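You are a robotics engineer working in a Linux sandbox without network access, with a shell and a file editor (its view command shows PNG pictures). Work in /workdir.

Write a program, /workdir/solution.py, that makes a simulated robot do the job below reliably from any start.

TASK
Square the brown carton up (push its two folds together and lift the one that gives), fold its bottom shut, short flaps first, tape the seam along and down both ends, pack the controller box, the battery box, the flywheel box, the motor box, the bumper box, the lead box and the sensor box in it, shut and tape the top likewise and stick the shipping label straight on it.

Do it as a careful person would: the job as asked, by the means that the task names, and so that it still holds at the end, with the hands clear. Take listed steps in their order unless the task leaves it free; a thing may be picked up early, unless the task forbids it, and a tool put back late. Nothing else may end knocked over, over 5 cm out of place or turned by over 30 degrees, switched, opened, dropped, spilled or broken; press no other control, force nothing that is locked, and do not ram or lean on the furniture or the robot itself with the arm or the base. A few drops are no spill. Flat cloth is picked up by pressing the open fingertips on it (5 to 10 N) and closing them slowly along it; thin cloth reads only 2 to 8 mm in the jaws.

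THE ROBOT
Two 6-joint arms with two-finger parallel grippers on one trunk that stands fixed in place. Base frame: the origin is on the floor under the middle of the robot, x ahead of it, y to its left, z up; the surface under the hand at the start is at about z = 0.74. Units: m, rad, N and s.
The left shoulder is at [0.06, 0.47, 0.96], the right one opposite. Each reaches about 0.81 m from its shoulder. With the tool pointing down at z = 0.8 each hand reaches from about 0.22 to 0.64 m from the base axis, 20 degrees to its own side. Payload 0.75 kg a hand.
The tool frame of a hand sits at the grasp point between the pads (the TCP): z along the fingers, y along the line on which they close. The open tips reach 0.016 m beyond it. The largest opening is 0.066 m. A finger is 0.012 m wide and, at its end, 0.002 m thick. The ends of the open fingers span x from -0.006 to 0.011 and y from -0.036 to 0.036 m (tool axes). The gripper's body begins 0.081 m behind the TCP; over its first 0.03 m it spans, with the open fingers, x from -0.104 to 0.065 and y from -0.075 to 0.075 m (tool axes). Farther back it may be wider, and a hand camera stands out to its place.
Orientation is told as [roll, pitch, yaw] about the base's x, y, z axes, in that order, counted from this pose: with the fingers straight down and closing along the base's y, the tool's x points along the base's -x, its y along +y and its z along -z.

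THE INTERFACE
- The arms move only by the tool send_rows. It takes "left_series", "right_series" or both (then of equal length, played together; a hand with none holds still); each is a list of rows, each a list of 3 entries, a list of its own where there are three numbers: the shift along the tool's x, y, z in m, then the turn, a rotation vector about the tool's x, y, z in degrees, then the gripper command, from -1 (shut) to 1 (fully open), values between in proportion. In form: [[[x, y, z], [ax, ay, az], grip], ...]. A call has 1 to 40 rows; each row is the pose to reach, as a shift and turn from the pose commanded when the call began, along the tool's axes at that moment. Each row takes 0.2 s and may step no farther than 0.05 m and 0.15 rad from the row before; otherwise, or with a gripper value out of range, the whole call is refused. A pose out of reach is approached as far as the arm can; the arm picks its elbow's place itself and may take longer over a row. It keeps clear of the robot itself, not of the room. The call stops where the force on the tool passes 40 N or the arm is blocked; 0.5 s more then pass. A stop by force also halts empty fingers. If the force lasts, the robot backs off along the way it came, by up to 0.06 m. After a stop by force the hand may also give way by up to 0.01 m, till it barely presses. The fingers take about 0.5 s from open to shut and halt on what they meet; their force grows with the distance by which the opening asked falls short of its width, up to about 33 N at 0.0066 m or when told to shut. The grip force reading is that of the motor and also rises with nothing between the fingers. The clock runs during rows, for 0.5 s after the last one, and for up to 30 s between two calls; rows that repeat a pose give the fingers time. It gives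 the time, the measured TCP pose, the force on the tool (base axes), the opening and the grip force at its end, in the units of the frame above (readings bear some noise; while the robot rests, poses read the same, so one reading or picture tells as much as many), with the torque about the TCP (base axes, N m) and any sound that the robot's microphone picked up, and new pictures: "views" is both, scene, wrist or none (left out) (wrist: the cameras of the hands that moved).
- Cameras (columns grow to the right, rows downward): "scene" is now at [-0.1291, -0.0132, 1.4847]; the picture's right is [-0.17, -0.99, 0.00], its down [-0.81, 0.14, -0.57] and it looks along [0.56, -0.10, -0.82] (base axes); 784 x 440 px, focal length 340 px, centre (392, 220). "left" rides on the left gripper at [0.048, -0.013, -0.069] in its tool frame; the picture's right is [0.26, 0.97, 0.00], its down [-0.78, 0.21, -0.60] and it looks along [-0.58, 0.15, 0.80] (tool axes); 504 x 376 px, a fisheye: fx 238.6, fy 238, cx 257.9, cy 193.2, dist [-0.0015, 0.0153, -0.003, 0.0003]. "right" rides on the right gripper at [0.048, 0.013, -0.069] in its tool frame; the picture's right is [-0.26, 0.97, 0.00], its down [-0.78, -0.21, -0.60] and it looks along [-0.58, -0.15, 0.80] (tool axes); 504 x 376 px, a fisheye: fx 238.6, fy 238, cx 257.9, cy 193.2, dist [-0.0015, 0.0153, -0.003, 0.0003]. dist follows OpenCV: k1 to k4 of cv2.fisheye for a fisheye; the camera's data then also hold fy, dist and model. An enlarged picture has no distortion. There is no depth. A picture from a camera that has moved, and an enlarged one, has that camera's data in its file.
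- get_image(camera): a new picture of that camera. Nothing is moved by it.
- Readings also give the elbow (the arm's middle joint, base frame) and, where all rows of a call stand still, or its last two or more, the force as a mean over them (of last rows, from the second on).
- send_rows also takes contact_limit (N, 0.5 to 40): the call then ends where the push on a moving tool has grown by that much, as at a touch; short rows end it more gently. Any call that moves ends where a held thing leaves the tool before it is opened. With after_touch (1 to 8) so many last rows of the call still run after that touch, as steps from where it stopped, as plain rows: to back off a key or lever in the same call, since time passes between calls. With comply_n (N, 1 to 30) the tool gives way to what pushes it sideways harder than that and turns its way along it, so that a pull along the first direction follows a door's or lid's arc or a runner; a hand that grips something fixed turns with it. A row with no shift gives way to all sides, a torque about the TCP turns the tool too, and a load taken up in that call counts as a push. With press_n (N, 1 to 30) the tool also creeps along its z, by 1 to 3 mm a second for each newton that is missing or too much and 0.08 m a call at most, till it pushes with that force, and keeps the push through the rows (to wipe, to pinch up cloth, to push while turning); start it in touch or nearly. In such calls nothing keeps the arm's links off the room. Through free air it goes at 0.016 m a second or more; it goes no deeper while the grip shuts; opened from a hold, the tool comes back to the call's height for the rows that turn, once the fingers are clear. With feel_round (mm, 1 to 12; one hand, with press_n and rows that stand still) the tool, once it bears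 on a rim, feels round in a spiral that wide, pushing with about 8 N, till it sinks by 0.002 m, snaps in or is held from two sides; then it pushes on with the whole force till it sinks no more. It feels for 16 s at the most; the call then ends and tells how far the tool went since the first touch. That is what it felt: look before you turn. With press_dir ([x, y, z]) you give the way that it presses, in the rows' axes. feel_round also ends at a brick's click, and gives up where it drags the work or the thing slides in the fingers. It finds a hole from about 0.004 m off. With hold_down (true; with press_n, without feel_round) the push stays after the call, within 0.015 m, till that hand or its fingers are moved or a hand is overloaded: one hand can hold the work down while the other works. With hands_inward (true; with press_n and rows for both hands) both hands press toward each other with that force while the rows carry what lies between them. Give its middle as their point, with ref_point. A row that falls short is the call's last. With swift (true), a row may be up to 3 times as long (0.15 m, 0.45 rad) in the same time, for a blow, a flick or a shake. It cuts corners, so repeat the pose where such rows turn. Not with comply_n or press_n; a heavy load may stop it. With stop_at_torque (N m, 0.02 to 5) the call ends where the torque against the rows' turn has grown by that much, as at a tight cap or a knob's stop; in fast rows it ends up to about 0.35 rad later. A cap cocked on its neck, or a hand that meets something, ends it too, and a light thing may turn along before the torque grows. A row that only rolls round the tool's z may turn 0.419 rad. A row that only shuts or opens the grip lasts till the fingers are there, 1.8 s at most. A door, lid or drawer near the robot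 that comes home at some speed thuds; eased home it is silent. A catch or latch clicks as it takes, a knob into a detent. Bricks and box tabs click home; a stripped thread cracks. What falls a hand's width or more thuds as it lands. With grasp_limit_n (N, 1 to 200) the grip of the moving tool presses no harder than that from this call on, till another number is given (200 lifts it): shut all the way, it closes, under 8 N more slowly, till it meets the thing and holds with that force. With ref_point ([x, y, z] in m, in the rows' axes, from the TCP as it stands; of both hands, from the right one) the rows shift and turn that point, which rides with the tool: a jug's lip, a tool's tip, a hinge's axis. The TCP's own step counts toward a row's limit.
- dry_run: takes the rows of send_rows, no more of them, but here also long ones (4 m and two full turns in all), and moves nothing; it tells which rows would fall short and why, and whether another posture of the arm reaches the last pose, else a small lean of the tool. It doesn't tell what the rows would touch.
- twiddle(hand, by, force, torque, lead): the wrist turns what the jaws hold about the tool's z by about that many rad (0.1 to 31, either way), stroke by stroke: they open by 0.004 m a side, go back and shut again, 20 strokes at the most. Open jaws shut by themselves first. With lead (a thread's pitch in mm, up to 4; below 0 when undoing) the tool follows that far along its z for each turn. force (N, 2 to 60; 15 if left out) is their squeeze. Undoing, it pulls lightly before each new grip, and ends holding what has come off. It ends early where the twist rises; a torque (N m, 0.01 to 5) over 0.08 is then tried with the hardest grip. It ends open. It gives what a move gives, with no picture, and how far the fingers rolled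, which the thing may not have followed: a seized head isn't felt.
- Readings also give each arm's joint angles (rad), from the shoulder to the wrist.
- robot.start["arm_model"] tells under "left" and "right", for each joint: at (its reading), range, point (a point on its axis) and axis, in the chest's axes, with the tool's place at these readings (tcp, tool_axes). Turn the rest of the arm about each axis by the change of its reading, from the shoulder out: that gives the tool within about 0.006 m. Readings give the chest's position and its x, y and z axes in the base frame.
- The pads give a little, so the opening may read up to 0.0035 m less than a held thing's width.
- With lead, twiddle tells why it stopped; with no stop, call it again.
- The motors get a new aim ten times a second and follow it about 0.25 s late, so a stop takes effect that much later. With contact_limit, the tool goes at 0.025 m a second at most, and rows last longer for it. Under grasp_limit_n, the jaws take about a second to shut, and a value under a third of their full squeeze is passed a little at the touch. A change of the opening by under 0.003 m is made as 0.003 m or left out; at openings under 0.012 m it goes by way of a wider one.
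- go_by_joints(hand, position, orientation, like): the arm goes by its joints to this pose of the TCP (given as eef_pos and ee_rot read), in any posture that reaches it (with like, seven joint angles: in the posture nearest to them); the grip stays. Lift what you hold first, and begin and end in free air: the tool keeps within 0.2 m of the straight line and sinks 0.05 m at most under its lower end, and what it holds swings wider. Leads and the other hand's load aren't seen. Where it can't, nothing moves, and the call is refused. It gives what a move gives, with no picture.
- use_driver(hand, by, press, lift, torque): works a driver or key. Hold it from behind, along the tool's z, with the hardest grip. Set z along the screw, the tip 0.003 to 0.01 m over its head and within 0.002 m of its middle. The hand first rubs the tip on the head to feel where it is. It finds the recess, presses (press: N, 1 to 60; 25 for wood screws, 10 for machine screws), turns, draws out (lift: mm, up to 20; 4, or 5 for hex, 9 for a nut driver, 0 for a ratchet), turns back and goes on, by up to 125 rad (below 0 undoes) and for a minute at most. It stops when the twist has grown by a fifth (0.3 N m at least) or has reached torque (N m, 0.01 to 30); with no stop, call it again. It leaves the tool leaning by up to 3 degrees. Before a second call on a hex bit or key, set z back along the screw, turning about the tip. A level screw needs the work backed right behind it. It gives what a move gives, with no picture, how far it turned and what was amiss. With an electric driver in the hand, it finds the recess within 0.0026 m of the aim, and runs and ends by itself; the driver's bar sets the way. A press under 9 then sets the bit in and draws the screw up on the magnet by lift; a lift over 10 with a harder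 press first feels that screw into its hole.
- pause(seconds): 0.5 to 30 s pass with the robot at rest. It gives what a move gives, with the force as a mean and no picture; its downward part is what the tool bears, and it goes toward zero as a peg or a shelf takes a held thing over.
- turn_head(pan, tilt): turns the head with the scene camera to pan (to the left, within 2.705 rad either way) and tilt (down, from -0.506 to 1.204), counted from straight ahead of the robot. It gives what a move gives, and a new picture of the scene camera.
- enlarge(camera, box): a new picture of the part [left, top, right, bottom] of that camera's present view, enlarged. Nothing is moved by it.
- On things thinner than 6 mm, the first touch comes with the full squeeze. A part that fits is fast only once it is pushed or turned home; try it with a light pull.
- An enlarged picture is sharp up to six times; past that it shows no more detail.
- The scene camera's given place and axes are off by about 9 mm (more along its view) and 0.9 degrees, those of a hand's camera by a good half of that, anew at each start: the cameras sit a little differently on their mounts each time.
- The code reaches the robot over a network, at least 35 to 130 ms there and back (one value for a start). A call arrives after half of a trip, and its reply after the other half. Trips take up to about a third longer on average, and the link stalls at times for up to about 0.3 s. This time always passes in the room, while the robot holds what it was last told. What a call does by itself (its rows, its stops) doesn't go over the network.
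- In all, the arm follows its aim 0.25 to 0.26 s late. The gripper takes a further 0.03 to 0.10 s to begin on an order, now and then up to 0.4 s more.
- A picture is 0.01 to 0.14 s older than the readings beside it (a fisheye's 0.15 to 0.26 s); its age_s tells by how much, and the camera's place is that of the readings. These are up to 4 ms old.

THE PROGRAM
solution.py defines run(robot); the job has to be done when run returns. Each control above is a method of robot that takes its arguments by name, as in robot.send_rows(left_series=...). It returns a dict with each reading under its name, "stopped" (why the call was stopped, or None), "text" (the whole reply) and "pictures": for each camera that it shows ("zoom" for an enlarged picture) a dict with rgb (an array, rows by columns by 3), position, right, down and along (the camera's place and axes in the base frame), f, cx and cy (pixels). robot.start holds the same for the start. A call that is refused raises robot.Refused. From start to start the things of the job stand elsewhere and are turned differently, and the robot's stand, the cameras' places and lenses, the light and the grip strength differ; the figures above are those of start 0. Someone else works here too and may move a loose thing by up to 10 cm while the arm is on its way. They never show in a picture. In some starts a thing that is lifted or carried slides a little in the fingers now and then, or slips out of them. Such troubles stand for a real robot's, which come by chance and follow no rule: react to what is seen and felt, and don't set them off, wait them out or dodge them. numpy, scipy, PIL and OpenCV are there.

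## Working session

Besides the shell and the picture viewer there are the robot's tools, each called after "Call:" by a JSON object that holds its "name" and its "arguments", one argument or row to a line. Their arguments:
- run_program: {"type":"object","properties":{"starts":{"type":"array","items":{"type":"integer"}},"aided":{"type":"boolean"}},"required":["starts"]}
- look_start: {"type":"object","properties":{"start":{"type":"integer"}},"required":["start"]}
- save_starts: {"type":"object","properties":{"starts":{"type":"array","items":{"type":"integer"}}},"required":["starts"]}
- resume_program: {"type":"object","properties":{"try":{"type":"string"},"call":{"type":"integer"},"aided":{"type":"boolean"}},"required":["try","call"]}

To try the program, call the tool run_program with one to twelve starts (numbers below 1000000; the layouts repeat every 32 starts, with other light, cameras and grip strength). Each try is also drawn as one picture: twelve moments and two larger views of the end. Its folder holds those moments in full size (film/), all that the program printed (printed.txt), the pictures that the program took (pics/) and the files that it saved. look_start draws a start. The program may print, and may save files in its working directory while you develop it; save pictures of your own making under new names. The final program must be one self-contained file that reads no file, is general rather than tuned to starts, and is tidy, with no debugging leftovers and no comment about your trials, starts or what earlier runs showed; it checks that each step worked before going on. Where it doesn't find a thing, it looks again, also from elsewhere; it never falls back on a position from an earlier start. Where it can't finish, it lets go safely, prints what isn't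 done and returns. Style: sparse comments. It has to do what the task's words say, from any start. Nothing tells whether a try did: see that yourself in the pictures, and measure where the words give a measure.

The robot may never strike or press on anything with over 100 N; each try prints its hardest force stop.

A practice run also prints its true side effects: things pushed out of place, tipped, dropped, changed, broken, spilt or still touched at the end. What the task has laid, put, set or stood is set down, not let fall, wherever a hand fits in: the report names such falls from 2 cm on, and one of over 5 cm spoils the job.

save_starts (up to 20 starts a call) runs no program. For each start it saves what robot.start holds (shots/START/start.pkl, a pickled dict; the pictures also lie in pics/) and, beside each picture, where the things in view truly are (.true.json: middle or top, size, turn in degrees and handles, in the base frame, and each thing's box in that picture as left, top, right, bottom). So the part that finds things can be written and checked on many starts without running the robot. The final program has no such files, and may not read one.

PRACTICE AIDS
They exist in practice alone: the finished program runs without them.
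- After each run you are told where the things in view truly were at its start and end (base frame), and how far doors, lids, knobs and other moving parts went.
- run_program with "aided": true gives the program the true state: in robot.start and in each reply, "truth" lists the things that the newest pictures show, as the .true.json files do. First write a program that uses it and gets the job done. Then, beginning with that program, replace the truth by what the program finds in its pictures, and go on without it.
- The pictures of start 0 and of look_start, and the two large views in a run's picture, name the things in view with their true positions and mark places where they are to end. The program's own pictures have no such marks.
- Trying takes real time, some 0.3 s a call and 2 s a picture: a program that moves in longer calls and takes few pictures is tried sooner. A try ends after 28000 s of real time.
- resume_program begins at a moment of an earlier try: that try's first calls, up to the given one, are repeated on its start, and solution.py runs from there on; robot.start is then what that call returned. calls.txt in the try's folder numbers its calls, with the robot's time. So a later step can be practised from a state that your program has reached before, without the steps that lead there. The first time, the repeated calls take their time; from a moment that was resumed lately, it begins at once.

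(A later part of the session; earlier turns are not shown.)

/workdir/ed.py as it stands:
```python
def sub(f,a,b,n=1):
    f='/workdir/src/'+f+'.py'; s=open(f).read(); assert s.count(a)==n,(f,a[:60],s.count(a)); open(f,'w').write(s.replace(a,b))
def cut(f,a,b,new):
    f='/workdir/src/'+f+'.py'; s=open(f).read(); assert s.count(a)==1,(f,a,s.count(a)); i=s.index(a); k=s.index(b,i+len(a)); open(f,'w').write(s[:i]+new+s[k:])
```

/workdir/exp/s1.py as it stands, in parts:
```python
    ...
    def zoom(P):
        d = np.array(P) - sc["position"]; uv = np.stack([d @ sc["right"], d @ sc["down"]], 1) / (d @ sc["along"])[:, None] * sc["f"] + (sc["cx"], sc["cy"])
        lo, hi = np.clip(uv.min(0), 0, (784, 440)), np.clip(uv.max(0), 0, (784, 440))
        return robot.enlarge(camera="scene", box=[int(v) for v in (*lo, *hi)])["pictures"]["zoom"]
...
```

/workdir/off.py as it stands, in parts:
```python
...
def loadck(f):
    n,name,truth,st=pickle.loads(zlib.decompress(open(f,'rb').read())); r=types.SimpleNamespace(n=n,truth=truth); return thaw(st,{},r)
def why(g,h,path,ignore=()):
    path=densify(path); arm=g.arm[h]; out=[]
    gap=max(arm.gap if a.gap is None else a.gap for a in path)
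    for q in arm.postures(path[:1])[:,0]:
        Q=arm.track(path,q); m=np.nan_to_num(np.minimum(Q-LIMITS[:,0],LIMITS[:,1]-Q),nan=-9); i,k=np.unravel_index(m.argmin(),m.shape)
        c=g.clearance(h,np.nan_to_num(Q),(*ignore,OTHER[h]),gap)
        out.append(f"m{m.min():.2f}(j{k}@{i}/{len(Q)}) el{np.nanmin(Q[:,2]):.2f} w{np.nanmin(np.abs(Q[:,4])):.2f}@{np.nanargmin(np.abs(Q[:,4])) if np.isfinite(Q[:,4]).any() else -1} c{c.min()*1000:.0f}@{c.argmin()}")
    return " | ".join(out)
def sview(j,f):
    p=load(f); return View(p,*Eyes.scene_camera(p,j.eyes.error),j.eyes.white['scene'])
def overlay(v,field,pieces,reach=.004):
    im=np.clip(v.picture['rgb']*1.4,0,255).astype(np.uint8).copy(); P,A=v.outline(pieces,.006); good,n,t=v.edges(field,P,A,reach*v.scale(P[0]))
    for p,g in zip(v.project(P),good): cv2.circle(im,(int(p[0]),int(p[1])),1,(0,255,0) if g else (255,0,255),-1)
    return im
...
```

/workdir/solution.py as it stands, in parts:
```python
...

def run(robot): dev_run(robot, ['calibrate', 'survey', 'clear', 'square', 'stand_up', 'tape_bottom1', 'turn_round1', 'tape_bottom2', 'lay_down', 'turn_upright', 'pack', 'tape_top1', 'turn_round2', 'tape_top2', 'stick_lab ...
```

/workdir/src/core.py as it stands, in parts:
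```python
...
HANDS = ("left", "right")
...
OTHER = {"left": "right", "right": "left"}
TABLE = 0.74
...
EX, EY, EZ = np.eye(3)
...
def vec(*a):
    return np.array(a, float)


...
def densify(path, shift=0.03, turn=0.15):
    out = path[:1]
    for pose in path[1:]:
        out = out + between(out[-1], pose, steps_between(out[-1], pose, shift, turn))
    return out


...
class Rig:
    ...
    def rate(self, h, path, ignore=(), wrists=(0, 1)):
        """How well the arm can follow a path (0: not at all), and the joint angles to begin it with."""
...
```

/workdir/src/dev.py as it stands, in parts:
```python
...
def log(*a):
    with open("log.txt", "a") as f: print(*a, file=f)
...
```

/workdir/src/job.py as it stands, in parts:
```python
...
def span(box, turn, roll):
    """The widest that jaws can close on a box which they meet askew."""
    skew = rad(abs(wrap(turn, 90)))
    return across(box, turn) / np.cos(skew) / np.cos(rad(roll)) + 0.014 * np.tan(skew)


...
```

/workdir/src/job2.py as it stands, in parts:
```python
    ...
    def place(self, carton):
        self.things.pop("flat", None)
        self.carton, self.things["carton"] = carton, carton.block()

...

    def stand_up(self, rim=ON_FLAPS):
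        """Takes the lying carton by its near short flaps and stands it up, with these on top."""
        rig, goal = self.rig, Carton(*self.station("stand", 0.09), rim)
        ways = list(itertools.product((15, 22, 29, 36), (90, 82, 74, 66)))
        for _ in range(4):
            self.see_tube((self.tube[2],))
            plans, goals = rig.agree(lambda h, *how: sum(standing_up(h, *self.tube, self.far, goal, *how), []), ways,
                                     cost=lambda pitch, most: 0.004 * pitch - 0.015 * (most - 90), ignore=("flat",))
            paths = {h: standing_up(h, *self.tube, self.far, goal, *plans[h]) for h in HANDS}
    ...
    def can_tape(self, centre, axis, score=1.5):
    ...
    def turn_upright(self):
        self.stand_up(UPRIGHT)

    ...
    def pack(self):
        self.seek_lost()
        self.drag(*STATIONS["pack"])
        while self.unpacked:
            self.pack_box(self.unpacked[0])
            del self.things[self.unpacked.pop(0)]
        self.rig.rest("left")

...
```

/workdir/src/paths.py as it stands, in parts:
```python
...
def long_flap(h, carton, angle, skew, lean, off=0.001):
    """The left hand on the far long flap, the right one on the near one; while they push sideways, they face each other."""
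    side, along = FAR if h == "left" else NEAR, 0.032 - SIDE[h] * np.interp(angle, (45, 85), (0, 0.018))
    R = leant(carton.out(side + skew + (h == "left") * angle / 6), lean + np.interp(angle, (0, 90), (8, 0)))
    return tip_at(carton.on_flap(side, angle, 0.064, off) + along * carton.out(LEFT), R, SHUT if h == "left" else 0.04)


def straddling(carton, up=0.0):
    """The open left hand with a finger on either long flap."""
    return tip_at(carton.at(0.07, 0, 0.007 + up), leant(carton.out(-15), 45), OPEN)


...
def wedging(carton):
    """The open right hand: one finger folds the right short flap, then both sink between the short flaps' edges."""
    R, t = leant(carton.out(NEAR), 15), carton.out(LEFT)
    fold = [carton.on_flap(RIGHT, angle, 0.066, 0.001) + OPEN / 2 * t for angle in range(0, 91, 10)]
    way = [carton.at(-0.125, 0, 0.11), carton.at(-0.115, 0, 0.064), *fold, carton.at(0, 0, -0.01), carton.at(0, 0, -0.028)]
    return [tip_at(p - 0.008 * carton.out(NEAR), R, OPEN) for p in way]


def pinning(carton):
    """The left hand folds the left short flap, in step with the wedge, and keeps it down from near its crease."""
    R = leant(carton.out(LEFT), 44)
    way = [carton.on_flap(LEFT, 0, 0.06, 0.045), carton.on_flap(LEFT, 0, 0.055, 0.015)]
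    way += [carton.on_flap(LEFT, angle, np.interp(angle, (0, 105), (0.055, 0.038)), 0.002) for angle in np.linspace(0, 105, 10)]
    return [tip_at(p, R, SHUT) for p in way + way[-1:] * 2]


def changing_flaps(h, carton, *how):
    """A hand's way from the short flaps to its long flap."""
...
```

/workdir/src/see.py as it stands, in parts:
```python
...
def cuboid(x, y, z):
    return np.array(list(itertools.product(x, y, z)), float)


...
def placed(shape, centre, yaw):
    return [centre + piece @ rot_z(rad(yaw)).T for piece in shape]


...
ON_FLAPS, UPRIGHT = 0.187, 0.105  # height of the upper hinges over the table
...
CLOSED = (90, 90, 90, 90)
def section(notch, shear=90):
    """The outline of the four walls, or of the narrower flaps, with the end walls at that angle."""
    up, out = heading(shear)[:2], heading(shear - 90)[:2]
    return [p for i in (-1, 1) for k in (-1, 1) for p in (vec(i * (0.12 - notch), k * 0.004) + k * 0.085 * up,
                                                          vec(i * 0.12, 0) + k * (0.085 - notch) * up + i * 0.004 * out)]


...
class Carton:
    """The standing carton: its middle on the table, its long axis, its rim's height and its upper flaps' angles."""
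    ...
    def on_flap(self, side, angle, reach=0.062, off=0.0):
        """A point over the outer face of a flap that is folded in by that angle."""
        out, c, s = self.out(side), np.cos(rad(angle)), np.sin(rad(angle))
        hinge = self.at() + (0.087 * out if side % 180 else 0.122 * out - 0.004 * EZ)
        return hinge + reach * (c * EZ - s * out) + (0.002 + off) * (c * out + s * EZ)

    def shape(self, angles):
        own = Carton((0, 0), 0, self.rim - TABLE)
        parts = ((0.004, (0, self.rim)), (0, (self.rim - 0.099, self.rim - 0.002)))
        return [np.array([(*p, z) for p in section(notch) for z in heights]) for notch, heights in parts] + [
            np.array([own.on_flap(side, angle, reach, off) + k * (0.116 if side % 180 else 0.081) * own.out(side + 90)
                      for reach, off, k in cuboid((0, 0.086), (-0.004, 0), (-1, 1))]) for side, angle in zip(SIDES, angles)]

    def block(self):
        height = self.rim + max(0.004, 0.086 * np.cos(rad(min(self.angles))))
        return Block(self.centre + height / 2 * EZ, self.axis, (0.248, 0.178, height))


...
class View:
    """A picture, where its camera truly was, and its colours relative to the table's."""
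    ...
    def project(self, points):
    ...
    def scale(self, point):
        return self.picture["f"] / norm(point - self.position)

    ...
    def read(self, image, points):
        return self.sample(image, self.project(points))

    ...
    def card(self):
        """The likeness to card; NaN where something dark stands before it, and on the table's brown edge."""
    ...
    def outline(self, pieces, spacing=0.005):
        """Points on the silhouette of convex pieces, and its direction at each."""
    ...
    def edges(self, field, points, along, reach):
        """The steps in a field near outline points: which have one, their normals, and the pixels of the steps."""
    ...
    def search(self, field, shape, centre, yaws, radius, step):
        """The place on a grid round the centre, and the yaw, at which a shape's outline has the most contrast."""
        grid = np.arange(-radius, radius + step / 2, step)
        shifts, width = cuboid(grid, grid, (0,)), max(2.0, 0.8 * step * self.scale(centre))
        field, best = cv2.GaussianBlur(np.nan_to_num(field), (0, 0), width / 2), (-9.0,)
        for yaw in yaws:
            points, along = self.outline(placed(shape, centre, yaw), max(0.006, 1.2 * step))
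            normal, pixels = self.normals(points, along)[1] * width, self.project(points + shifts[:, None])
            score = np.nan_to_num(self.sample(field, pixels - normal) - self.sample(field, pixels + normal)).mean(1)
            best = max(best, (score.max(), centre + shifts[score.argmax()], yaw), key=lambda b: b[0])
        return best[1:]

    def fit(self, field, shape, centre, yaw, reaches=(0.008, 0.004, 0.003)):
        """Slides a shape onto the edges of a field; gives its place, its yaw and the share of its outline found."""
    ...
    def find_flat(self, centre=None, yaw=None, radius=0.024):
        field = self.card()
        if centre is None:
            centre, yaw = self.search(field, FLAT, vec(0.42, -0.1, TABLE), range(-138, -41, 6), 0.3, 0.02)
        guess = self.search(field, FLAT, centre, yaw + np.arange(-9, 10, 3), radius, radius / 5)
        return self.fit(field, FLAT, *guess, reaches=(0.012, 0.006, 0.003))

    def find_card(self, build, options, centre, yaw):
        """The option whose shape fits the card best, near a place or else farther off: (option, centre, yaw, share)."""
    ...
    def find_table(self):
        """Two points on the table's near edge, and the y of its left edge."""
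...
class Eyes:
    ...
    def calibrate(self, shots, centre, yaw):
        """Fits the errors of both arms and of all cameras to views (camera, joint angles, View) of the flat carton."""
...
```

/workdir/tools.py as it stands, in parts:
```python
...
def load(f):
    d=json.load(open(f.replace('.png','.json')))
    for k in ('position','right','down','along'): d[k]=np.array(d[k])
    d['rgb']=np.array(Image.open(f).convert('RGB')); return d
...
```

View /tmp/o.png

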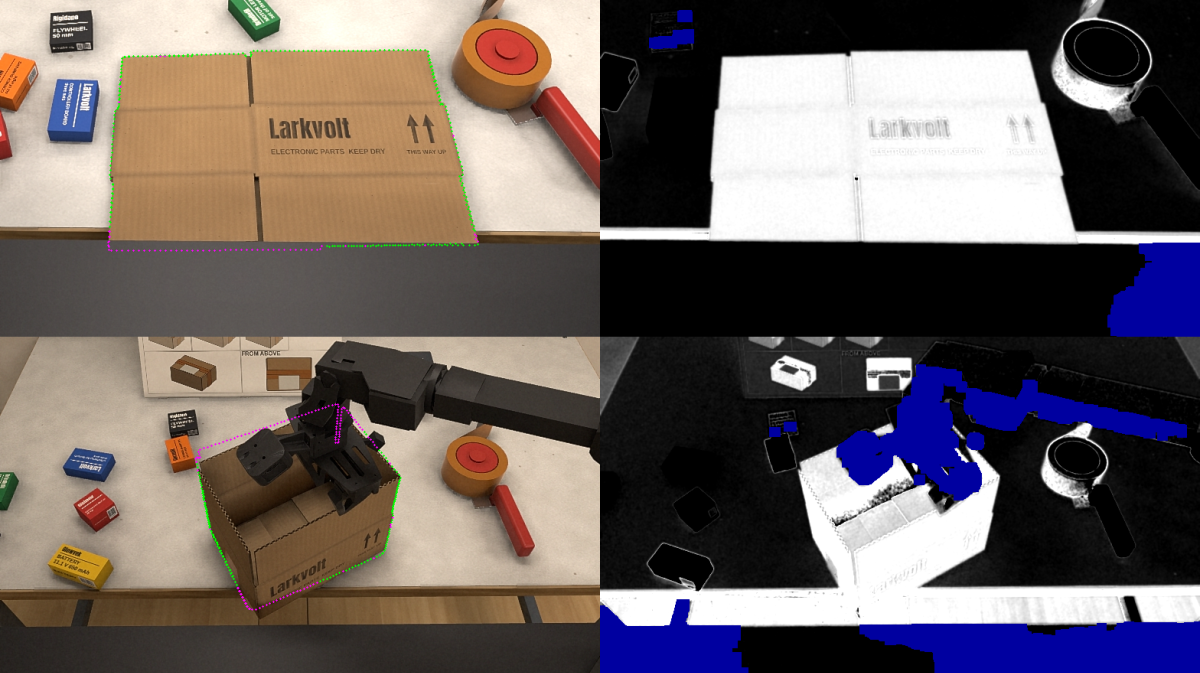

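```bash
cd /workdir; sed -n '/    def find_table/,/^$/p' src/see.py; grep -n "brink" src/*.py | grep -v "^src/dev" | cut -c1-220 | tail -4; ls runs/109_start7/pics | grep png | tail -7 | tr '\n' ' '; ls runs/109_start12/pics | grep png | tail -6 | tr '\n' ' '; grep -E "^   carton" runs/109_start7/log.txt | awk '{for(i=1;i<=NF;i++) if($i=="tilt") printf "%s ", $(i-1)}'; cat > /tmp/a.py <<'E'
exec(open('/workdir/off.py').read())
import glob
j=loadck('runs/109_start7/turn_upright.ck'); F=sorted(glob.glob('runs/109_start7/pics/*zoom.png')); v=sview(j,F[-3]); f=v.card()
a=overlay(v,f,placed(j.carton.shape((0,0,0,0)),vec(.378,-.013,TABLE),121))[60:,180:600]
v=sview(j,F[-2]); b=overlay(v,v.card(),placed(j.carton.shape((0,0,0,0)),vec(.378,-.013,TABLE),121))[60:,180:600]
cv2.imwrite('/tmp/o.png',cv2.resize(np.hstack([a,b]),None,fx=1.4,fy=1.4)[...,::-1])
E
python3 /tmp/a.py
```

```text
    def find_table(self):
        """Two points on the table's near edge, and the y of its left edge."""
        pale = np.clip(1.5 - norm(cv2.GaussianBlur(self.hue, (0, 0), 1.5)) / 0.03, 0, 1) * (self.light > 0.4)
        ends = [cuboid((right, left), (-0.5, 0.4), (TABLE,))[::3] for right, left, _ in cuboid(*[np.arange(0.16, 0.36, 0.002)] * 2, (0,))]
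        lines = np.linspace(*np.swapaxes(ends, 0, 1), 60)
        steps = np.nansum(self.read(pale, lines + 0.003 * EX) - self.read(pale, lines - 0.003 * EX), 0)
        ys = np.arange(0.3, 0.85, 0.005)
        columns = np.nan_to_num(self.read(pale, cuboid(np.arange(0.32, 0.66, 0.005), ys, (TABLE,)))).reshape(-1, len(ys)).mean(0)
        return ends[steps.argmax()], ys[np.argmax(np.cumsum(columns - 0.35))]

src/see.py:163:        if self.brink is not None:
src/see.py:164:            (a, b, c), pic = self.brink @ camera_axes(self.picture), self.picture
src/see.py:351:        self.brink = np.cross(*view.find_table()[0] - view.position)
src/see.py:372:        return View(picture, *self.scene_camera(picture, self.error), self.white["scene"], self.brink)
672_zoom.png 680_zoom.png 683_zoom.png 684_zoom.png 687_zoom.png 696_zoom.png 699_zoom.png 071_right.png 078_zoom.png 080_scene.png 081_zoom.png 086_scene.png 087_zoom.png -1 -1 -1 -1 -1 -1 -1 1 1 1 0 1 1 0 -1 -1 0 0 0 0 0 0 0 -3 -3 -3 -3 -7 -7 -6 -2 -6 -6 -6 -3 -7 -7 -7 -3 -6 -7 -6 -3 -3 -7 -7 -7 -3 -6 -6 -6 -3 -6 
```

View /tmp/o.png

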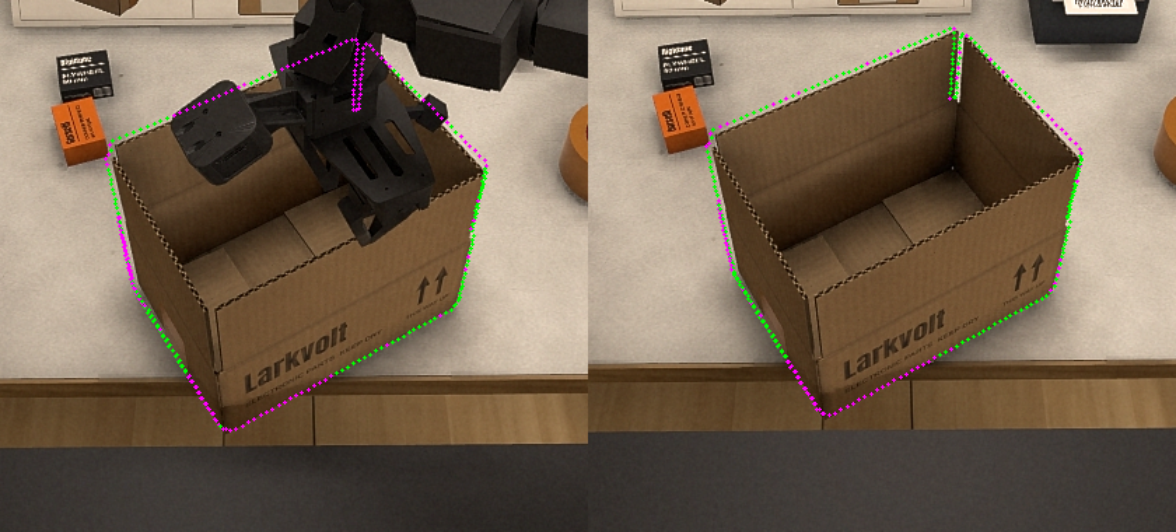

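```bash
cd /workdir; sed -n '/^def tube/,/^class View/p' src/see.py | head -75; sed -n 343,353p src/see.py; cat > /tmp/a.py <<'E'
exec(open('/workdir/off.py').read())
j=loadck('runs/109_start12/calibrate.ck'); print(j.eyes.brink); v=sview(j,'runs/109_start12/pics/086_scene.png'); print(v.find_table()); v=sview(j,'runs/109_start12/pics/087_zoom.png'); v.brink=j.eyes.brink; print(v.find_flat(), v.find_flat(*j.flat))
E
python3 /tmp/a.py
```

```text
def tube(shear, far):
    """The lying carton, its end walls raised by that angle; `far` is how far it reaches beyond its walls' middle."""
    middle = vec(0, 0.004) + 0.085 * heading(shear)[:2]
    return [prism(section(0, shear) + middle, 0.0485), prism(section(0.004, shear) + middle, 0.135, far)]


class Carton:
    """The standing carton: its middle on the table, its long axis, its rim's height and its upper flaps' angles."""

    def __init__(self, centre, axis, rim, angles=(0, 0, 0, 0)):
        self.centre, self.axis, self.rim, self.angles = vec(*centre[:2], TABLE), axis, rim, angles

    def out(self, side):
        return heading(self.axis + side)

    def at(self, along=0.0, near=0.0, up=0.0):
        return self.centre + along * self.out(LEFT) + near * self.out(NEAR) + (self.rim + up) * EZ

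    def toward(self, centre, axis, share=1.0):
        return Carton(self.centre + share * (centre - self.centre), self.axis + share * (axis - self.axis), self.rim, self.angles)

    def on_flap(self, side, angle, reach=0.062, off=0.0):
        """A point over the outer face of a flap that is folded in by that angle."""
        out, c, s = self.out(side), np.cos(rad(angle)), np.sin(rad(angle))
        hinge = self.at() + (0.087 * out if side % 180 else 0.122 * out - 0.004 * EZ)
        return hinge + reach * (c * EZ - s * out) + (0.002 + off) * (c * out + s * EZ)

    def shape(self, angles):
        own = Carton((0, 0), 0, self.rim - TABLE)
        parts = ((0.004, (0, self.rim)), (0, (self.rim - 0.099, self.rim - 0.002)))
        return [np.array([(*p, z) for p in section(notch) for z in heights]) for notch, heights in parts] + [
            np.array([own.on_flap(side, angle, reach, off) + k * (0.116 if side % 180 else 0.081) * own.out(side + 90)
                      for reach, off, k in cuboid((0, 0.086), (-0.004, 0), (-1, 1))]) for side, angle in zip(SIDES, angles)]

    def block(self):
        height = self.rim + max(0.004, 0.086 * np.cos(rad(min(self.angles))))
        return Block(self.centre + height / 2 * EZ, self.axis, (0.248, 0.178, height))


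# ------------------------------------------------------------------ pictures

class View:
    """Takes pictures with the calibrated cameras."""

    def __init__(self, rig):
        self.rig = rig
        self.error = np.zeros(6)
        self.whole = rig.robot.turn_head(pan=0.0, tilt=0.9)["pictures"]["scene"]
        view = View(self.whole)
        self.white = {"scene": view.white}
        self.brink = np.cross(*view.find_table()[0] - view.position)

    @staticmethod
[ 0.675 -0.006  0.346]
(array([[ 0.242, -0.5  ,  0.74 ],
       [ 0.244,  0.4  ,  0.74 ]]), np.float64(0.5500000000000003))
(array([ 0.367, -0.096,  0.74 ]), np.float64(-89.18855031329028), np.float64(0.4261592237174974)) (array([ 0.349, -0.097,  0.74 ]), np.float64(-89.20663620483317), np.float64(0.931831707775825))
```

```bash
cd /workdir; sed -n '/^def section/,/^def tube/p' src/see.py | head -16; cat > /tmp/e.py <<'E'
from ed import *
sub('see','''        field, best = cv2.GaussianBlur(np.nan_to_num(field), (0, 0), width / 2), (-9.0,)
''','''        total, known = (cv2.GaussianBlur(k.astype(np.float32), (0, 0), width / 2) for k in (np.nan_to_num(field), np.isfinite(field)))
        field, best = np.where(known > 0.3, total / np.maximum(known, 0.3), np.nan), (-9.0,)
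''')
E
python3 /tmp/e.py; cat > /tmp/a.py <<'E'
exec(open('/workdir/off.py').read())
import glob
j=loadck('runs/109_start12/calibrate.ck'); v=sview(j,'runs/109_start12/pics/087_zoom.png'); v.brink=j.eyes.brink; print(v.find_flat())
S=[]
for R in ('109_start7','109_start9','109_start10','109_start11','108_start1','108_start4','108_start3','108_start2'):
    j=loadck(f'runs/{R}/turn_upright.ck'); n=j.rig.robot.n; best=[]
    for f in sorted(glob.glob(f'runs/{R}/pics/*zoom.png'),key=lambda f:int(f.split('/')[-1].split('_')[0])):
        k=int(f.split('/')[-1].split('_')[0])
        if n<k<n+130:
            v=sview(j,f); v.brink=j.eyes.brink; fl=v.card(); sh=j.carton.shape((0,0,0,0))
            c,y,s=v.fit(fl,sh,*v.search(fl,sh,vec(.37,-.005,TABLE),range(114,130,4),.018,.006),reaches=(.012,.007))
            P=v.outline(placed(sh,c,y))[0]; best.append((s*np.isfinite(v.read(fl,P)).mean(),f,c,y))
    b=max(best,key=lambda b:b[0]); v=sview(j,b[1]); v.brink=j.eyes.brink; S.append((b[1],v.picture,v.position,v.axes,v.white,v.brink,b[2],b[3])); print(R,round(b[0],2),b[1][-12:],round(b[3],1))
pickle.dump(S,open('/tmp/S.pk','wb'))
E
python3 /tmp/a.py; grep -c . /tmp/rl.txt; grep -E "FAIL|SLIDE" /tmp/rl.txt | cut -c1-300
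```

```text
def section(notch, shear=90):
    """The outline of the four walls, or of the narrower flaps, with the end walls at that angle."""
    up, out = heading(shear)[:2], heading(shear - 90)[:2]
    return [p for i in (-1, 1) for k in (-1, 1) for p in (vec(i * (0.12 - notch), k * 0.004) + k * 0.085 * up,
                                                          vec(i * 0.12, 0) + k * (0.085 - notch) * up + i * 0.004 * out)]


def tube(shear, far):
(array([ 0.349, -0.097,  0.74 ]), np.float64(-89.2057647833862), np.float64(0.9339791973448093))
109_start7 0.65 575_zoom.png 119.1
109_start9 0.82 578_zoom.png 120.9
109_start10 0.86 555_zoom.png 120.6
109_start11 0.75 569_zoom.png 119.6
108_start1 0.82 633_zoom.png 119.7
108_start4 0.83 622_zoom.png 120.2
108_start3 0.79 529_zoom.png 120.4
108_start2 0.81 576_zoom.png 120.2
324
```

```bash
cd /workdir; cat > /tmp/a.py <<'E'
exec(open('/workdir/off.py').read())
S=[]
for f,pic,pos,ax,wh,br,c,y in pickle.load(open('/tmp/S.pk','rb')): v=View(pic,pos,ax,wh,br); S.append((v,v.card(),c,y))
def shape(p):
    own=Carton((0,0),0,UPRIGHT-TABLE); rim=UPRIGHT
    parts=((0.004,(0,rim)),(0,(rim-.099,rim-.002)))
    out=[np.array([(*q,z) for q in section(n) for z in hs]) for n,hs in parts]
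    for side in SIDES:
        L=bool(side%180); w,r,o=(p['wl'],p['rl'],p['ol']) if L else (p['ws'],p['rs'],p['os'])
        out.append(np.array([own.on_flap(side,0,reach,off+o)+k*w*own.out(side+90) for reach,off,k in cuboid((0,r),(-.004,0),(-1,1))]))
    M=np.eye(3); M[1,0]=p['sh']*.0175
    return [x@M for x in out]
def cost(p,show=False):
    sh=shape(p); tot=[]; ys=[]
    for v,fl,c,y in S:
        c,y,s=v.fit(fl,sh,c,y,reaches=(.008,.006)); P,A=v.outline(placed(sh,c,y),.003); g,n,t=v.edges(fl,P,A,.006*v.scale(c))
        r=((v.project(P[g])-t[g])*n[g]).sum(1)/v.scale(c)*1000; tot.append(np.mean(np.minimum(r*r,9))); ys.append(round(y,1))
    if show: print(np.sqrt(tot).round(2),ys)
    return np.mean(tot)
p=dict(sh=0,wl=.116,rl=.086,ol=0,ws=.081,rs=.086,os=0); best=cost(p,True)
for it in range(2):
  for k in p:
    st=1 if k=='sh' else .002/(it+1)
    for d in (st,-st):
        while True:
            q=dict(p); q[k]+=d; c=cost(q)
            if c<best-.01: p,best=q,c
            else: break
  print({k:round(v,4) for k,v in p.items()},best)
cost(p,True)
E
python3 /tmp/a.py | sed 's/np.float64//g'; grep -n "^UPRIGHT\|ON_FLAPS.*=\|^NEAR\|LEFT.*=" src/see.py
```

```text
[2.05 2.33 2.22 2.07 2.1  2.15 2.19 2.2 ] [(119.1), (120.8), (120.6), (119.4), (119.5), (120.1), (120.1), (120.1)]
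{'sh': 2, 'wl': 0.116, 'rl': 0.094, 'ol': 0, 'ws': 0.081, 'rs': 0.092, 'os': 0} 0.9703769135031991
{'sh': 2, 'wl': 0.116, 'rl': 0.094, 'ol': 0, 'ws': 0.082, 'rs': 0.093, 'os': 0} 0.908473161920275
[0.95 0.99 0.93 0.93 0.92 0.99 0.93 0.98] [(121.1), (121.8), (121.7), (121.1), (120.9), (121.3), (121.4), (121.3)]
43:ON_FLAPS, UPRIGHT = 0.187, 0.105  # height of the upper hinges over the table
44:LEFT, NEAR, RIGHT, FAR = SIDES = (0, 90, 180, 270)  # the carton's walls, as turns from its axis
```

```bash
cd /workdir; cat >> /tmp/a.py <<'E'
E
python3 - <<'E' | sed 's/np.float64//g'
src=open('/tmp/a.py').read().split("p=dict(sh=0")[0]; exec(src)
import re,glob
p0=dict(sh=0,wl=.116,rl=.086,ol=0,ws=.081,rs=.086,os=0)
for q in (dict(sh=2),dict(sh=2,rl=.09,rs=.09),dict(sh=2,rl=.094,rs=.093,ws=.082)):
    p=dict(p0,**q); d=[v.fit(fl,shape(p),c,y,reaches=(.008,.006))[0]-c for v,fl,c,y in S]; print(q,(np.mean(d,0)*1000).round(1),round(cost(p),2))
D={}
for R in glob.glob('runs/10[89]_start*'):
    t=open(R+'/log.txt').read(); m=re.search(r'^survey (.*?)gun',t,re.M)
    if not m: continue
    b=np.mean([[float(x) for x in k.split()] for k in re.findall(r'\[(.*?)\]',m.group(1))],0); up=False
    for l in t.splitlines():
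        if l.startswith('CK turn_upright'): up=True
        m=re.search(r'carton \[.*?\] \d+ (\(.*?\)) share \S+ err \[(.*?)\] (\S+)',l)
        if m: D.setdefault((up,m.group(1)),[]).append([*(np.array(m.group(2).split(),float)-b),float(m.group(3))])
for k,v in D.items():
    if len(v)>8: print(k,len(v),np.mean(v,0).round(1),np.std(v,0).round(1))
E
```

```text
{'sh': 2} [-1.2 -0.9  0. ] 2.89
{'sh': 2, 'rl': 0.09, 'rs': 0.09} [-0.5 -0.9  0. ] 1.52
{'sh': 2, 'rl': 0.094, 'rs': 0.093, 'ws': 0.082} [-0.2 -0.8  0. ] 0.91
(False, '(0, 0, 0, 0)') 50 [ 1.3  0.4 -0.8] [3.1 1.8 1.2]
(False, '(87, 0, 87, 0)') 50 [ 1.3 -0.1 -0.4] [3.4 2.  1.3]
(False, '(90, 90, 90, 90)') 122 [-1.5  1.4 -0.2] [2.9 2.8 0.6]
(True, '(0, 0, 0, 0)') 190 [ 4.8 -0.8 -2.3] [2.  2.1 1.9]
(True, '(70, 5, 70, 5)') 13 [ 2.  -0.1 -0.6] [1.4 0.7 0.6]
(True, '(90, 90, 90, 90)') 151 [-3.5  3.  -0.1] [3.3 3.1 0.8]
(True, '(87, 70, 87, 70)') 25 [ 3.3 -4.   0.8] [0.4 0.5 0.4]
```

```bash
cd /workdir; cat > /tmp/b.py <<'E'
src=open('/tmp/a.py').read().split("p=dict(sh=0")[0]; exec(src.replace('UPRIGHT','RIM').replace('side,0,reach','side,ANG[side//90],reach'))
import glob
def collect(ckname,rim,ang,span):
    global S,RIM,ANG; S=[]; RIM,ANG=rim,ang
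    for R in ('109_start9','109_start10','109_start11','108_start1','108_start4','108_start3'):
        if not glob.glob(f'runs/{R}/{ckname}.ck'): continue
        j=loadck(f'runs/{R}/{ckname}.ck'); n=j.rig.robot.n; best=[]; sh=j.carton.shape(ang)
        for f in glob.glob(f'runs/{R}/pics/*zoom.png'):
            k=int(f.split('/')[-1].split('_')[0])
            if n+span[0]<k<n+span[1]:
                v=sview(j,f); v.brink=j.eyes.brink; fl=v.card()
                c,y,s=v.fit(fl,sh,*v.search(fl,sh,j.carton.centre,j.carton.axis+np.arange(-8,9,4),.018,.006),reaches=(.012,.007))
                best.append((s*np.isfinite(v.read(fl,v.outline(placed(sh,c,y))[0])).mean(),v,fl,c,y))
        b=max(best,key=lambda b:b[0]); S.append(b[1:])
    p0=dict(sh=0,wl=.116,rl=.086,ol=0,ws=.081,rs=.086,os=0); print(ckname,len(S))
    for q in ({},dict(sh=2),dict(sh=-2),dict(sh=2,rl=.093,rs=.093),dict(sh=-2,rl=.093,rs=.093),dict(sh=-4,rl=.093,rs=.093),dict(sh=0,rl=.093,rs=.093)):
        p=dict(p0,**q); F=[v.fit(fl,shape(p),c,y,reaches=(.008,.006)) for v,fl,c,y in S]
        print('  ',q,(np.mean([f[0]-s[2] for f,s in zip(F,S)],0)*1000).round(1),np.mean([f[1]-s[3] for f,s in zip(F,S)]).round(1),round(cost(p),2))
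collect('stand_up',ON_FLAPS,(0,0,0,0),(10,60)); collect('turn_round1',ON_FLAPS,CLOSED,(10,70)); collect('turn_round2',UPRIGHT,CLOSED,(20,110))
E
python3 /tmp/b.py
```

```text
stand_up 6
   {} [ 0.2 -0.1  0. ] 0.0 2.57
   {'sh': 2} [-4.1 -0.7  0. ] 2.0 2.53
   {'sh': -2} [3.9 1.2 0. ] -2.4 2.67
   {'sh': 2, 'rl': 0.093, 'rs': 0.093} [-3.5 -1.   0. ] 2.3 2.35
   {'sh': -2, 'rl': 0.093, 'rs': 0.093} [4.6 0.8 0. ] -2.2 2.17
   {'sh': -4, 'rl': 0.093, 'rs': 0.093} [9.1 2.3 0. ] -4.8 2.47
   {'sh': 0, 'rl': 0.093, 'rs': 0.093} [ 1.1 -0.3  0. ] 0.1 1.89
turn_round1 6
   {} [-0.1  0.   0. ] -0.0 2.19
   {'sh': 2} [-0.6  0.9  0. ] 0.0 3.05
   {'sh': -2} [ 1.4 -1.3  0. ] 0.4 2.64
   {'sh': 2, 'rl': 0.093, 'rs': 0.093} [-0.6  0.9  0. ] 0.0 3.05
   {'sh': -2, 'rl': 0.093, 'rs': 0.093} [ 1.4 -1.3  0. ] 0.4 2.62
   {'sh': -4, 'rl': 0.093, 'rs': 0.093} [ 1.7 -1.7  0. ] 0.5 3.16
   {'sh': 0, 'rl': 0.093, 'rs': 0.093} [-0.1  0.   0. ] -0.0 2.19
turn_round2 5
   {} [-0.1  0.1  0. ] 0.0 3.75
   {'sh': 2} [-0.1 -0.3  0. ] -0.2 3.45
   {'sh': -2} [-0.   0.3  0. ] 0.1 3.82
   {'sh': 2, 'rl': 0.093, 'rs': 0.093} [-0.1 -0.3  0. ] -0.2 3.45
   {'sh': -2, 'rl': 0.093, 'rs': 0.093} [-0.   0.3  0. ] 0.1 3.83
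   {'sh': -4, 'rl': 0.093, 'rs': 0.093} [-0.3  0.7  0. ] 0.0 4.0
   {'sh': 0, 'rl': 0.093, 'rs': 0.093} [-0.1  0.1  0. ] 0.0 3.75
```

```bash
cd /workdir; cat > /tmp/c.py <<'E'
exec(open('/tmp/b.py').read().split("collect('stand_up'")[0].replace("    p0=dict","    return\n    p0=dict"))
collect('turn_round2',UPRIGHT,CLOSED,(20,110)); ims=[]
for v,fl,c,y in S[:2]:
    sh=Carton((0,0),0,UPRIGHT).shape(CLOSED); im=overlay(v,fl,placed(sh,c,y)); p=v.project(c+.05*EZ).astype(int); r=int(.19*v.scale(c))
    ims.append(cv2.resize(im[max(p[1]-r,0):p[1]+r,p[0]-r:p[0]+r],(560,520)))
cv2.imwrite('/tmp/o.png',np.hstack(ims)[...,::-1])
E
python3 /tmp/c.py
```

```text
(no output)
```

View /tmp/o.png

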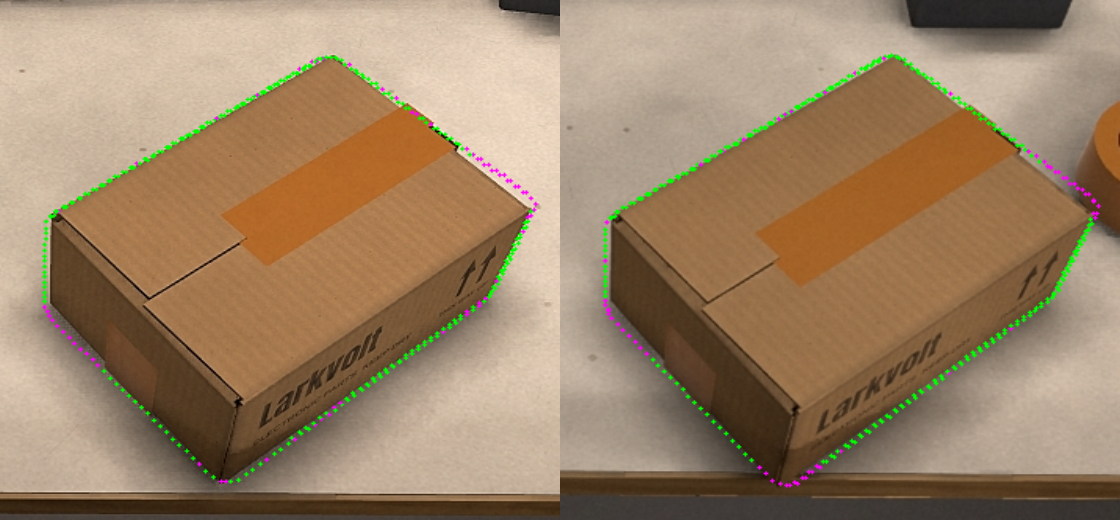

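```bash
cd /workdir; cat > /tmp/e.py <<'E'
from ed import *
cut('see','    def shape(self, angles):','    def block(self):','''    def shape(self, angles):
        """Convex pieces of its silhouette; with its bottom taped it keeps a slight skew."""
        own, skew = Carton((0, 0), 0, self.rim - TABLE), np.eye(3)
        skew[1, 0] = 0.035 * (self.rim == UPRIGHT)
        parts = ((0.004, (0, self.rim)), (0, (self.rim - 0.099, self.rim - 0.002)))
        walls = [[(*p, z) for p in section(notch) for z in heights] for notch, heights in parts]
        flaps = [[own.on_flap(side, angle, reach, off) + k * (0.116 if side % 180 else 0.081) * own.out(side + 90)
                  for reach, off, k in cuboid((0, 0.093), (-0.004, 0), (-1, 1))] for side, angle in zip(SIDES, angles)]
        return [piece @ skew for piece in walls + flaps]

''')
E
python3 /tmp/e.py; cat > /tmp/c.py <<'E'
exec(open('/workdir/off.py').read())
import glob
j=loadck('runs/109_start7/turn_upright.ck')
for f in sorted(glob.glob('runs/109_start7/pics/*zoom.png'))[-9:]:
    v=sview(j,f); v.brink=j.eyes.brink; r=v.find_card(j.carton.shape,[(0,0,0,0)],vec(.383,-.011,TABLE),115); print(f[-12:],r[1][:2].round(3),round(r[2],1),round(r[3],2))
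j=loadck('runs/109_start9/pack.ck'); g=j.rig; print(j.gun,j.label)
for at,ax in (((.408,-.088),125),((.395,-.088),125),((.395,-.11),125),((.395,-.14),125),((.408,-.088),119),((.408,-.088),131)):
    c=Carton(at,ax,UPRIGHT); j.place(c); out=[]
    for h in HANDS:
        first=pinning(c) if h=='left' else wedging(c)
        out.append([round(g.rate(h,first,('carton',OTHER[h]))[0],1),max(round(g.rate(h,first+changing_flaps(h,c,*how)+[long_flap(h,c,a,*how,off=-.02) for a in range(0,91,15)]+[straddling(c,.01)]*(h=='left'),('carton',OTHER[h]))[0],1) for how in itertools.product((15,30,45,60),(41,49)))])
    print(at,ax,out,j.can_tape(vec(*at,TABLE),ax,1.6),why(g,'right',wedging(c),('carton',)))
E
python3 /tmp/c.py 2>&1| grep -v Warn | sed 's/np.float64//g'; sed -n '/^def wedging/,/^def changing/p' src/paths.py
```

```text
668_zoom.png [ 0.381 -0.013] 119.7 0.74
669_zoom.png [ 0.381 -0.013] 119.8 0.74
672_zoom.png [ 0.381 -0.013] 119.7 0.76
680_zoom.png [ 0.38  -0.014] 120.7 0.69
683_zoom.png [ 0.381 -0.014] 119.7 0.73
684_zoom.png [ 0.38  -0.014] 119.7 0.74
687_zoom.png [ 0.381 -0.014] 119.7 0.74
696_zoom.png [ 0.379 -0.014] 120.8 0.68
699_zoom.png [ 0.379 -0.014] 119.8 0.73
(array([ 0.379, -0.321,  0.74 ]), (-9.37492468782989)) (array([ 0.708, -0.184,  0.74 ]), (-82.63494192446228))
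(0.408, -0.088) 125 [[(1.6), 0.0], [(1.9), (1.9)]] True m0.64(j1@14/15) el1.39 w0.81@14 c91@14 | m-0.41(j5@14/15) el1.39 w0.77@14 c91@14
(0.395, -0.088) 125 [[(1.6), 0.0], [(1.9), (1.9)]] True m0.66(j1@14/15) el1.45 w0.79@14 c91@14 | m-0.43(j5@14/15) el1.45 w0.75@14 c91@14
(0.395, -0.11) 125 [[(1.7), (1.7)], [(1.9), (1.9)]] False m0.71(j1@14/15) el1.51 w0.75@14 c91@14 | m-0.40(j5@14/15) el1.51 w0.71@14 c91@14
(0.395, -0.14) 125 [[(1.7), (1.7)], [(1.9), (1.9)]] False m0.77(j1@14/15) el1.58 w0.70@14 c91@12 | m-0.35(j5@14/15) el1.58 w0.66@14 c91@12
(0.408, -0.088) 119 [[(1.5), (1.5)], [(1.9), (1.9)]] True m0.63(j1@14/15) el1.46 w0.82@14 c91@14 | m0.00(j3@0/15) el1.46 w0.79@14 c91@14
(0.408, -0.088) 131 [[(1.7), (1.7)], [(1.9), (1.9)]] True m0.64(j1@14/15) el1.31 w0.80@14 c91@14 | m-0.27(j5@14/15) el1.31 w0.76@14 c91@14
def wedging(carton):
    """The open right hand: one finger folds the right short flap, then both sink between the short flaps' edges."""
    R, t = leant(carton.out(NEAR), 15), carton.out(LEFT)
    fold = [carton.on_flap(RIGHT, angle, 0.066, 0.001) + OPEN / 2 * t for angle in range(0, 91, 10)]
    way = [carton.at(-0.125, 0, 0.11), carton.at(-0.115, 0, 0.064), *fold, carton.at(0, 0, -0.01), carton.at(0, 0, -0.028)]
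    return [tip_at(p - 0.008 * carton.out(NEAR), R, OPEN) for p in way]


def pinning(carton):
    """The left hand folds the left short flap, in step with the wedge, and keeps it down from near its crease."""
    R = leant(carton.out(LEFT), 44)
    way = [carton.on_flap(LEFT, 0, 0.06, 0.045), carton.on_flap(LEFT, 0, 0.055, 0.015)]
    way += [carton.on_flap(LEFT, angle, np.interp(angle, (0, 105), (0.055, 0.038)), 0.002) for angle in np.linspace(0, 105, 10)]
    return [tip_at(p, R, SHUT) for p in way + way[-1:] * 2]


def changing_flaps(h, carton, *how):
```

```bash
cd /workdir; sed -n '/^def changing/,/^def strad/p;/^def leant/,/^$/p' src/paths.py | head -30; cat > /tmp/c.py <<'E'
exec(open('/workdir/off.py').read())
j=loadck('runs/109_start9/pack.ck'); g=j.rig
for at,ax in (((.408,-.088),125),((.395,-.14),125),((.395,-.14),119),((.43,-.11),122)):
    c=Carton(at,ax,UPRIGHT); j.place(c); h='left'
    for how in ((15,49),(45,49)):
        p=pinning(c)+changing_flaps(h,c,*how)+[long_flap(h,c,a,*how,off=-.02) for a in range(0,91,15)]+[straddling(c,.01)]
        print(at,ax,how,why(g,h,p,('carton',)),len(densify(pinning(c))))
E
python3 /tmp/c.py 2>&1| grep -v Warn | sed 's/np.float64//g'
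```

```text
def leant(toward, degrees, twist=0):
    """Tool axes with the wrist and the tool's x leaning toward a level direction."""
    return frame(leaning(toward, degrees), x=toward) @ rot_z(rad(twist))

def changing_flaps(h, carton, *how):
    """A hand's way from the short flaps to its long flap."""
    start = long_flap(h, carton, 0, *how, off=0.03)
    if h == "left":
        R = leant(carton.out(-20), 41)
        way = [tip_at(carton.at(0.145, 0, 0.065), R, SHUT), tip_at(carton.at(0.16, -0.125, 0.07), R, SHUT)]
    else:
        wedge = wedging(carton)[-1]
        way = [wedge.moved(-0.14 * wedge.R[:, 2]), start.moved(0.055 * EZ)]
    return way + [start]


def pinching(point, ahead, pitch, roll, gap=SHUT):
    """The right hand with one finger over the other, its tips at a point."""
    return tip_at(point, frame(leaning(-ahead, 90 - pitch), y=roll * EZ), gap)


def peeling(centre, yaw, pitch, roll):
    """To the label's free end, and up with it so that it peels off its backing."""
    ahead = heading(yaw + 90)
    return [pinching(centre + (0.075 + up) * EZ + (on - 0.045) * ahead, ahead, pitch, roll, gap) for on, up, gap in (
        (-0.05, 0.04, 0.03), (-0.03, 0.008, 0.03), (0, 0.005, 0.03), (0.008, 0.035, SHUT), (0.018, 0.075, SHUT), (0, 0.13, SHUT))]


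LABEL_LOAD = [(x, 0, z, 0.032) for x in (-0.016, 0.016) for z in (0.035, 0.07, 0.1)]
LABEL_OFF = -0.041
(0.408, -0.088) 125 (15, 49) m-9.00(j1@30/45) el0.50 w0.08@12 c85@12 | m-9.00(j1@30/45) el0.50 w0.11@12 c85@12 15
(0.408, -0.088) 125 (45, 49) m0.42(j1@28/39) el1.11 w0.08@12 c85@12 | m-1.76(j5@36/39) el1.11 w0.11@12 c85@12 15
(0.395, -0.14) 125 (15, 49) m-9.00(j1@29/45) el0.79 w0.18@15 c76@12 | m-9.00(j1@29/45) el0.79 w0.21@15 c76@12 15
(0.395, -0.14) 125 (45, 49) m0.34(j1@28/39) el0.95 w0.18@15 c76@12 | m-1.60(j5@30/39) el0.95 w0.21@15 c76@12 15
(0.395, -0.14) 119 (15, 49) m-9.00(j1@28/45) el0.83 w0.14@12 c83@12 | m-9.00(j1@28/45) el0.83 w0.17@12 c83@12 15
(0.395, -0.14) 119 (45, 49) m0.16(j1@28/39) el0.61 w0.14@12 c83@12 | m-1.56(j5@30/39) el0.61 w0.17@12 c83@12 15
(0.43, -0.11) 122 (15, 49) m-9.00(j1@28/45) el0.86 w0.12@12 c106@12 | m-9.00(j1@28/45) el0.86 w0.15@12 c106@12 15
(0.43, -0.11) 122 (45, 49) m0.19(j1@28/39) el0.67 w0.12@12 c95@36 | m-0.10(j5@6/39) el0.67 w0.15@12 c95@36 15
```

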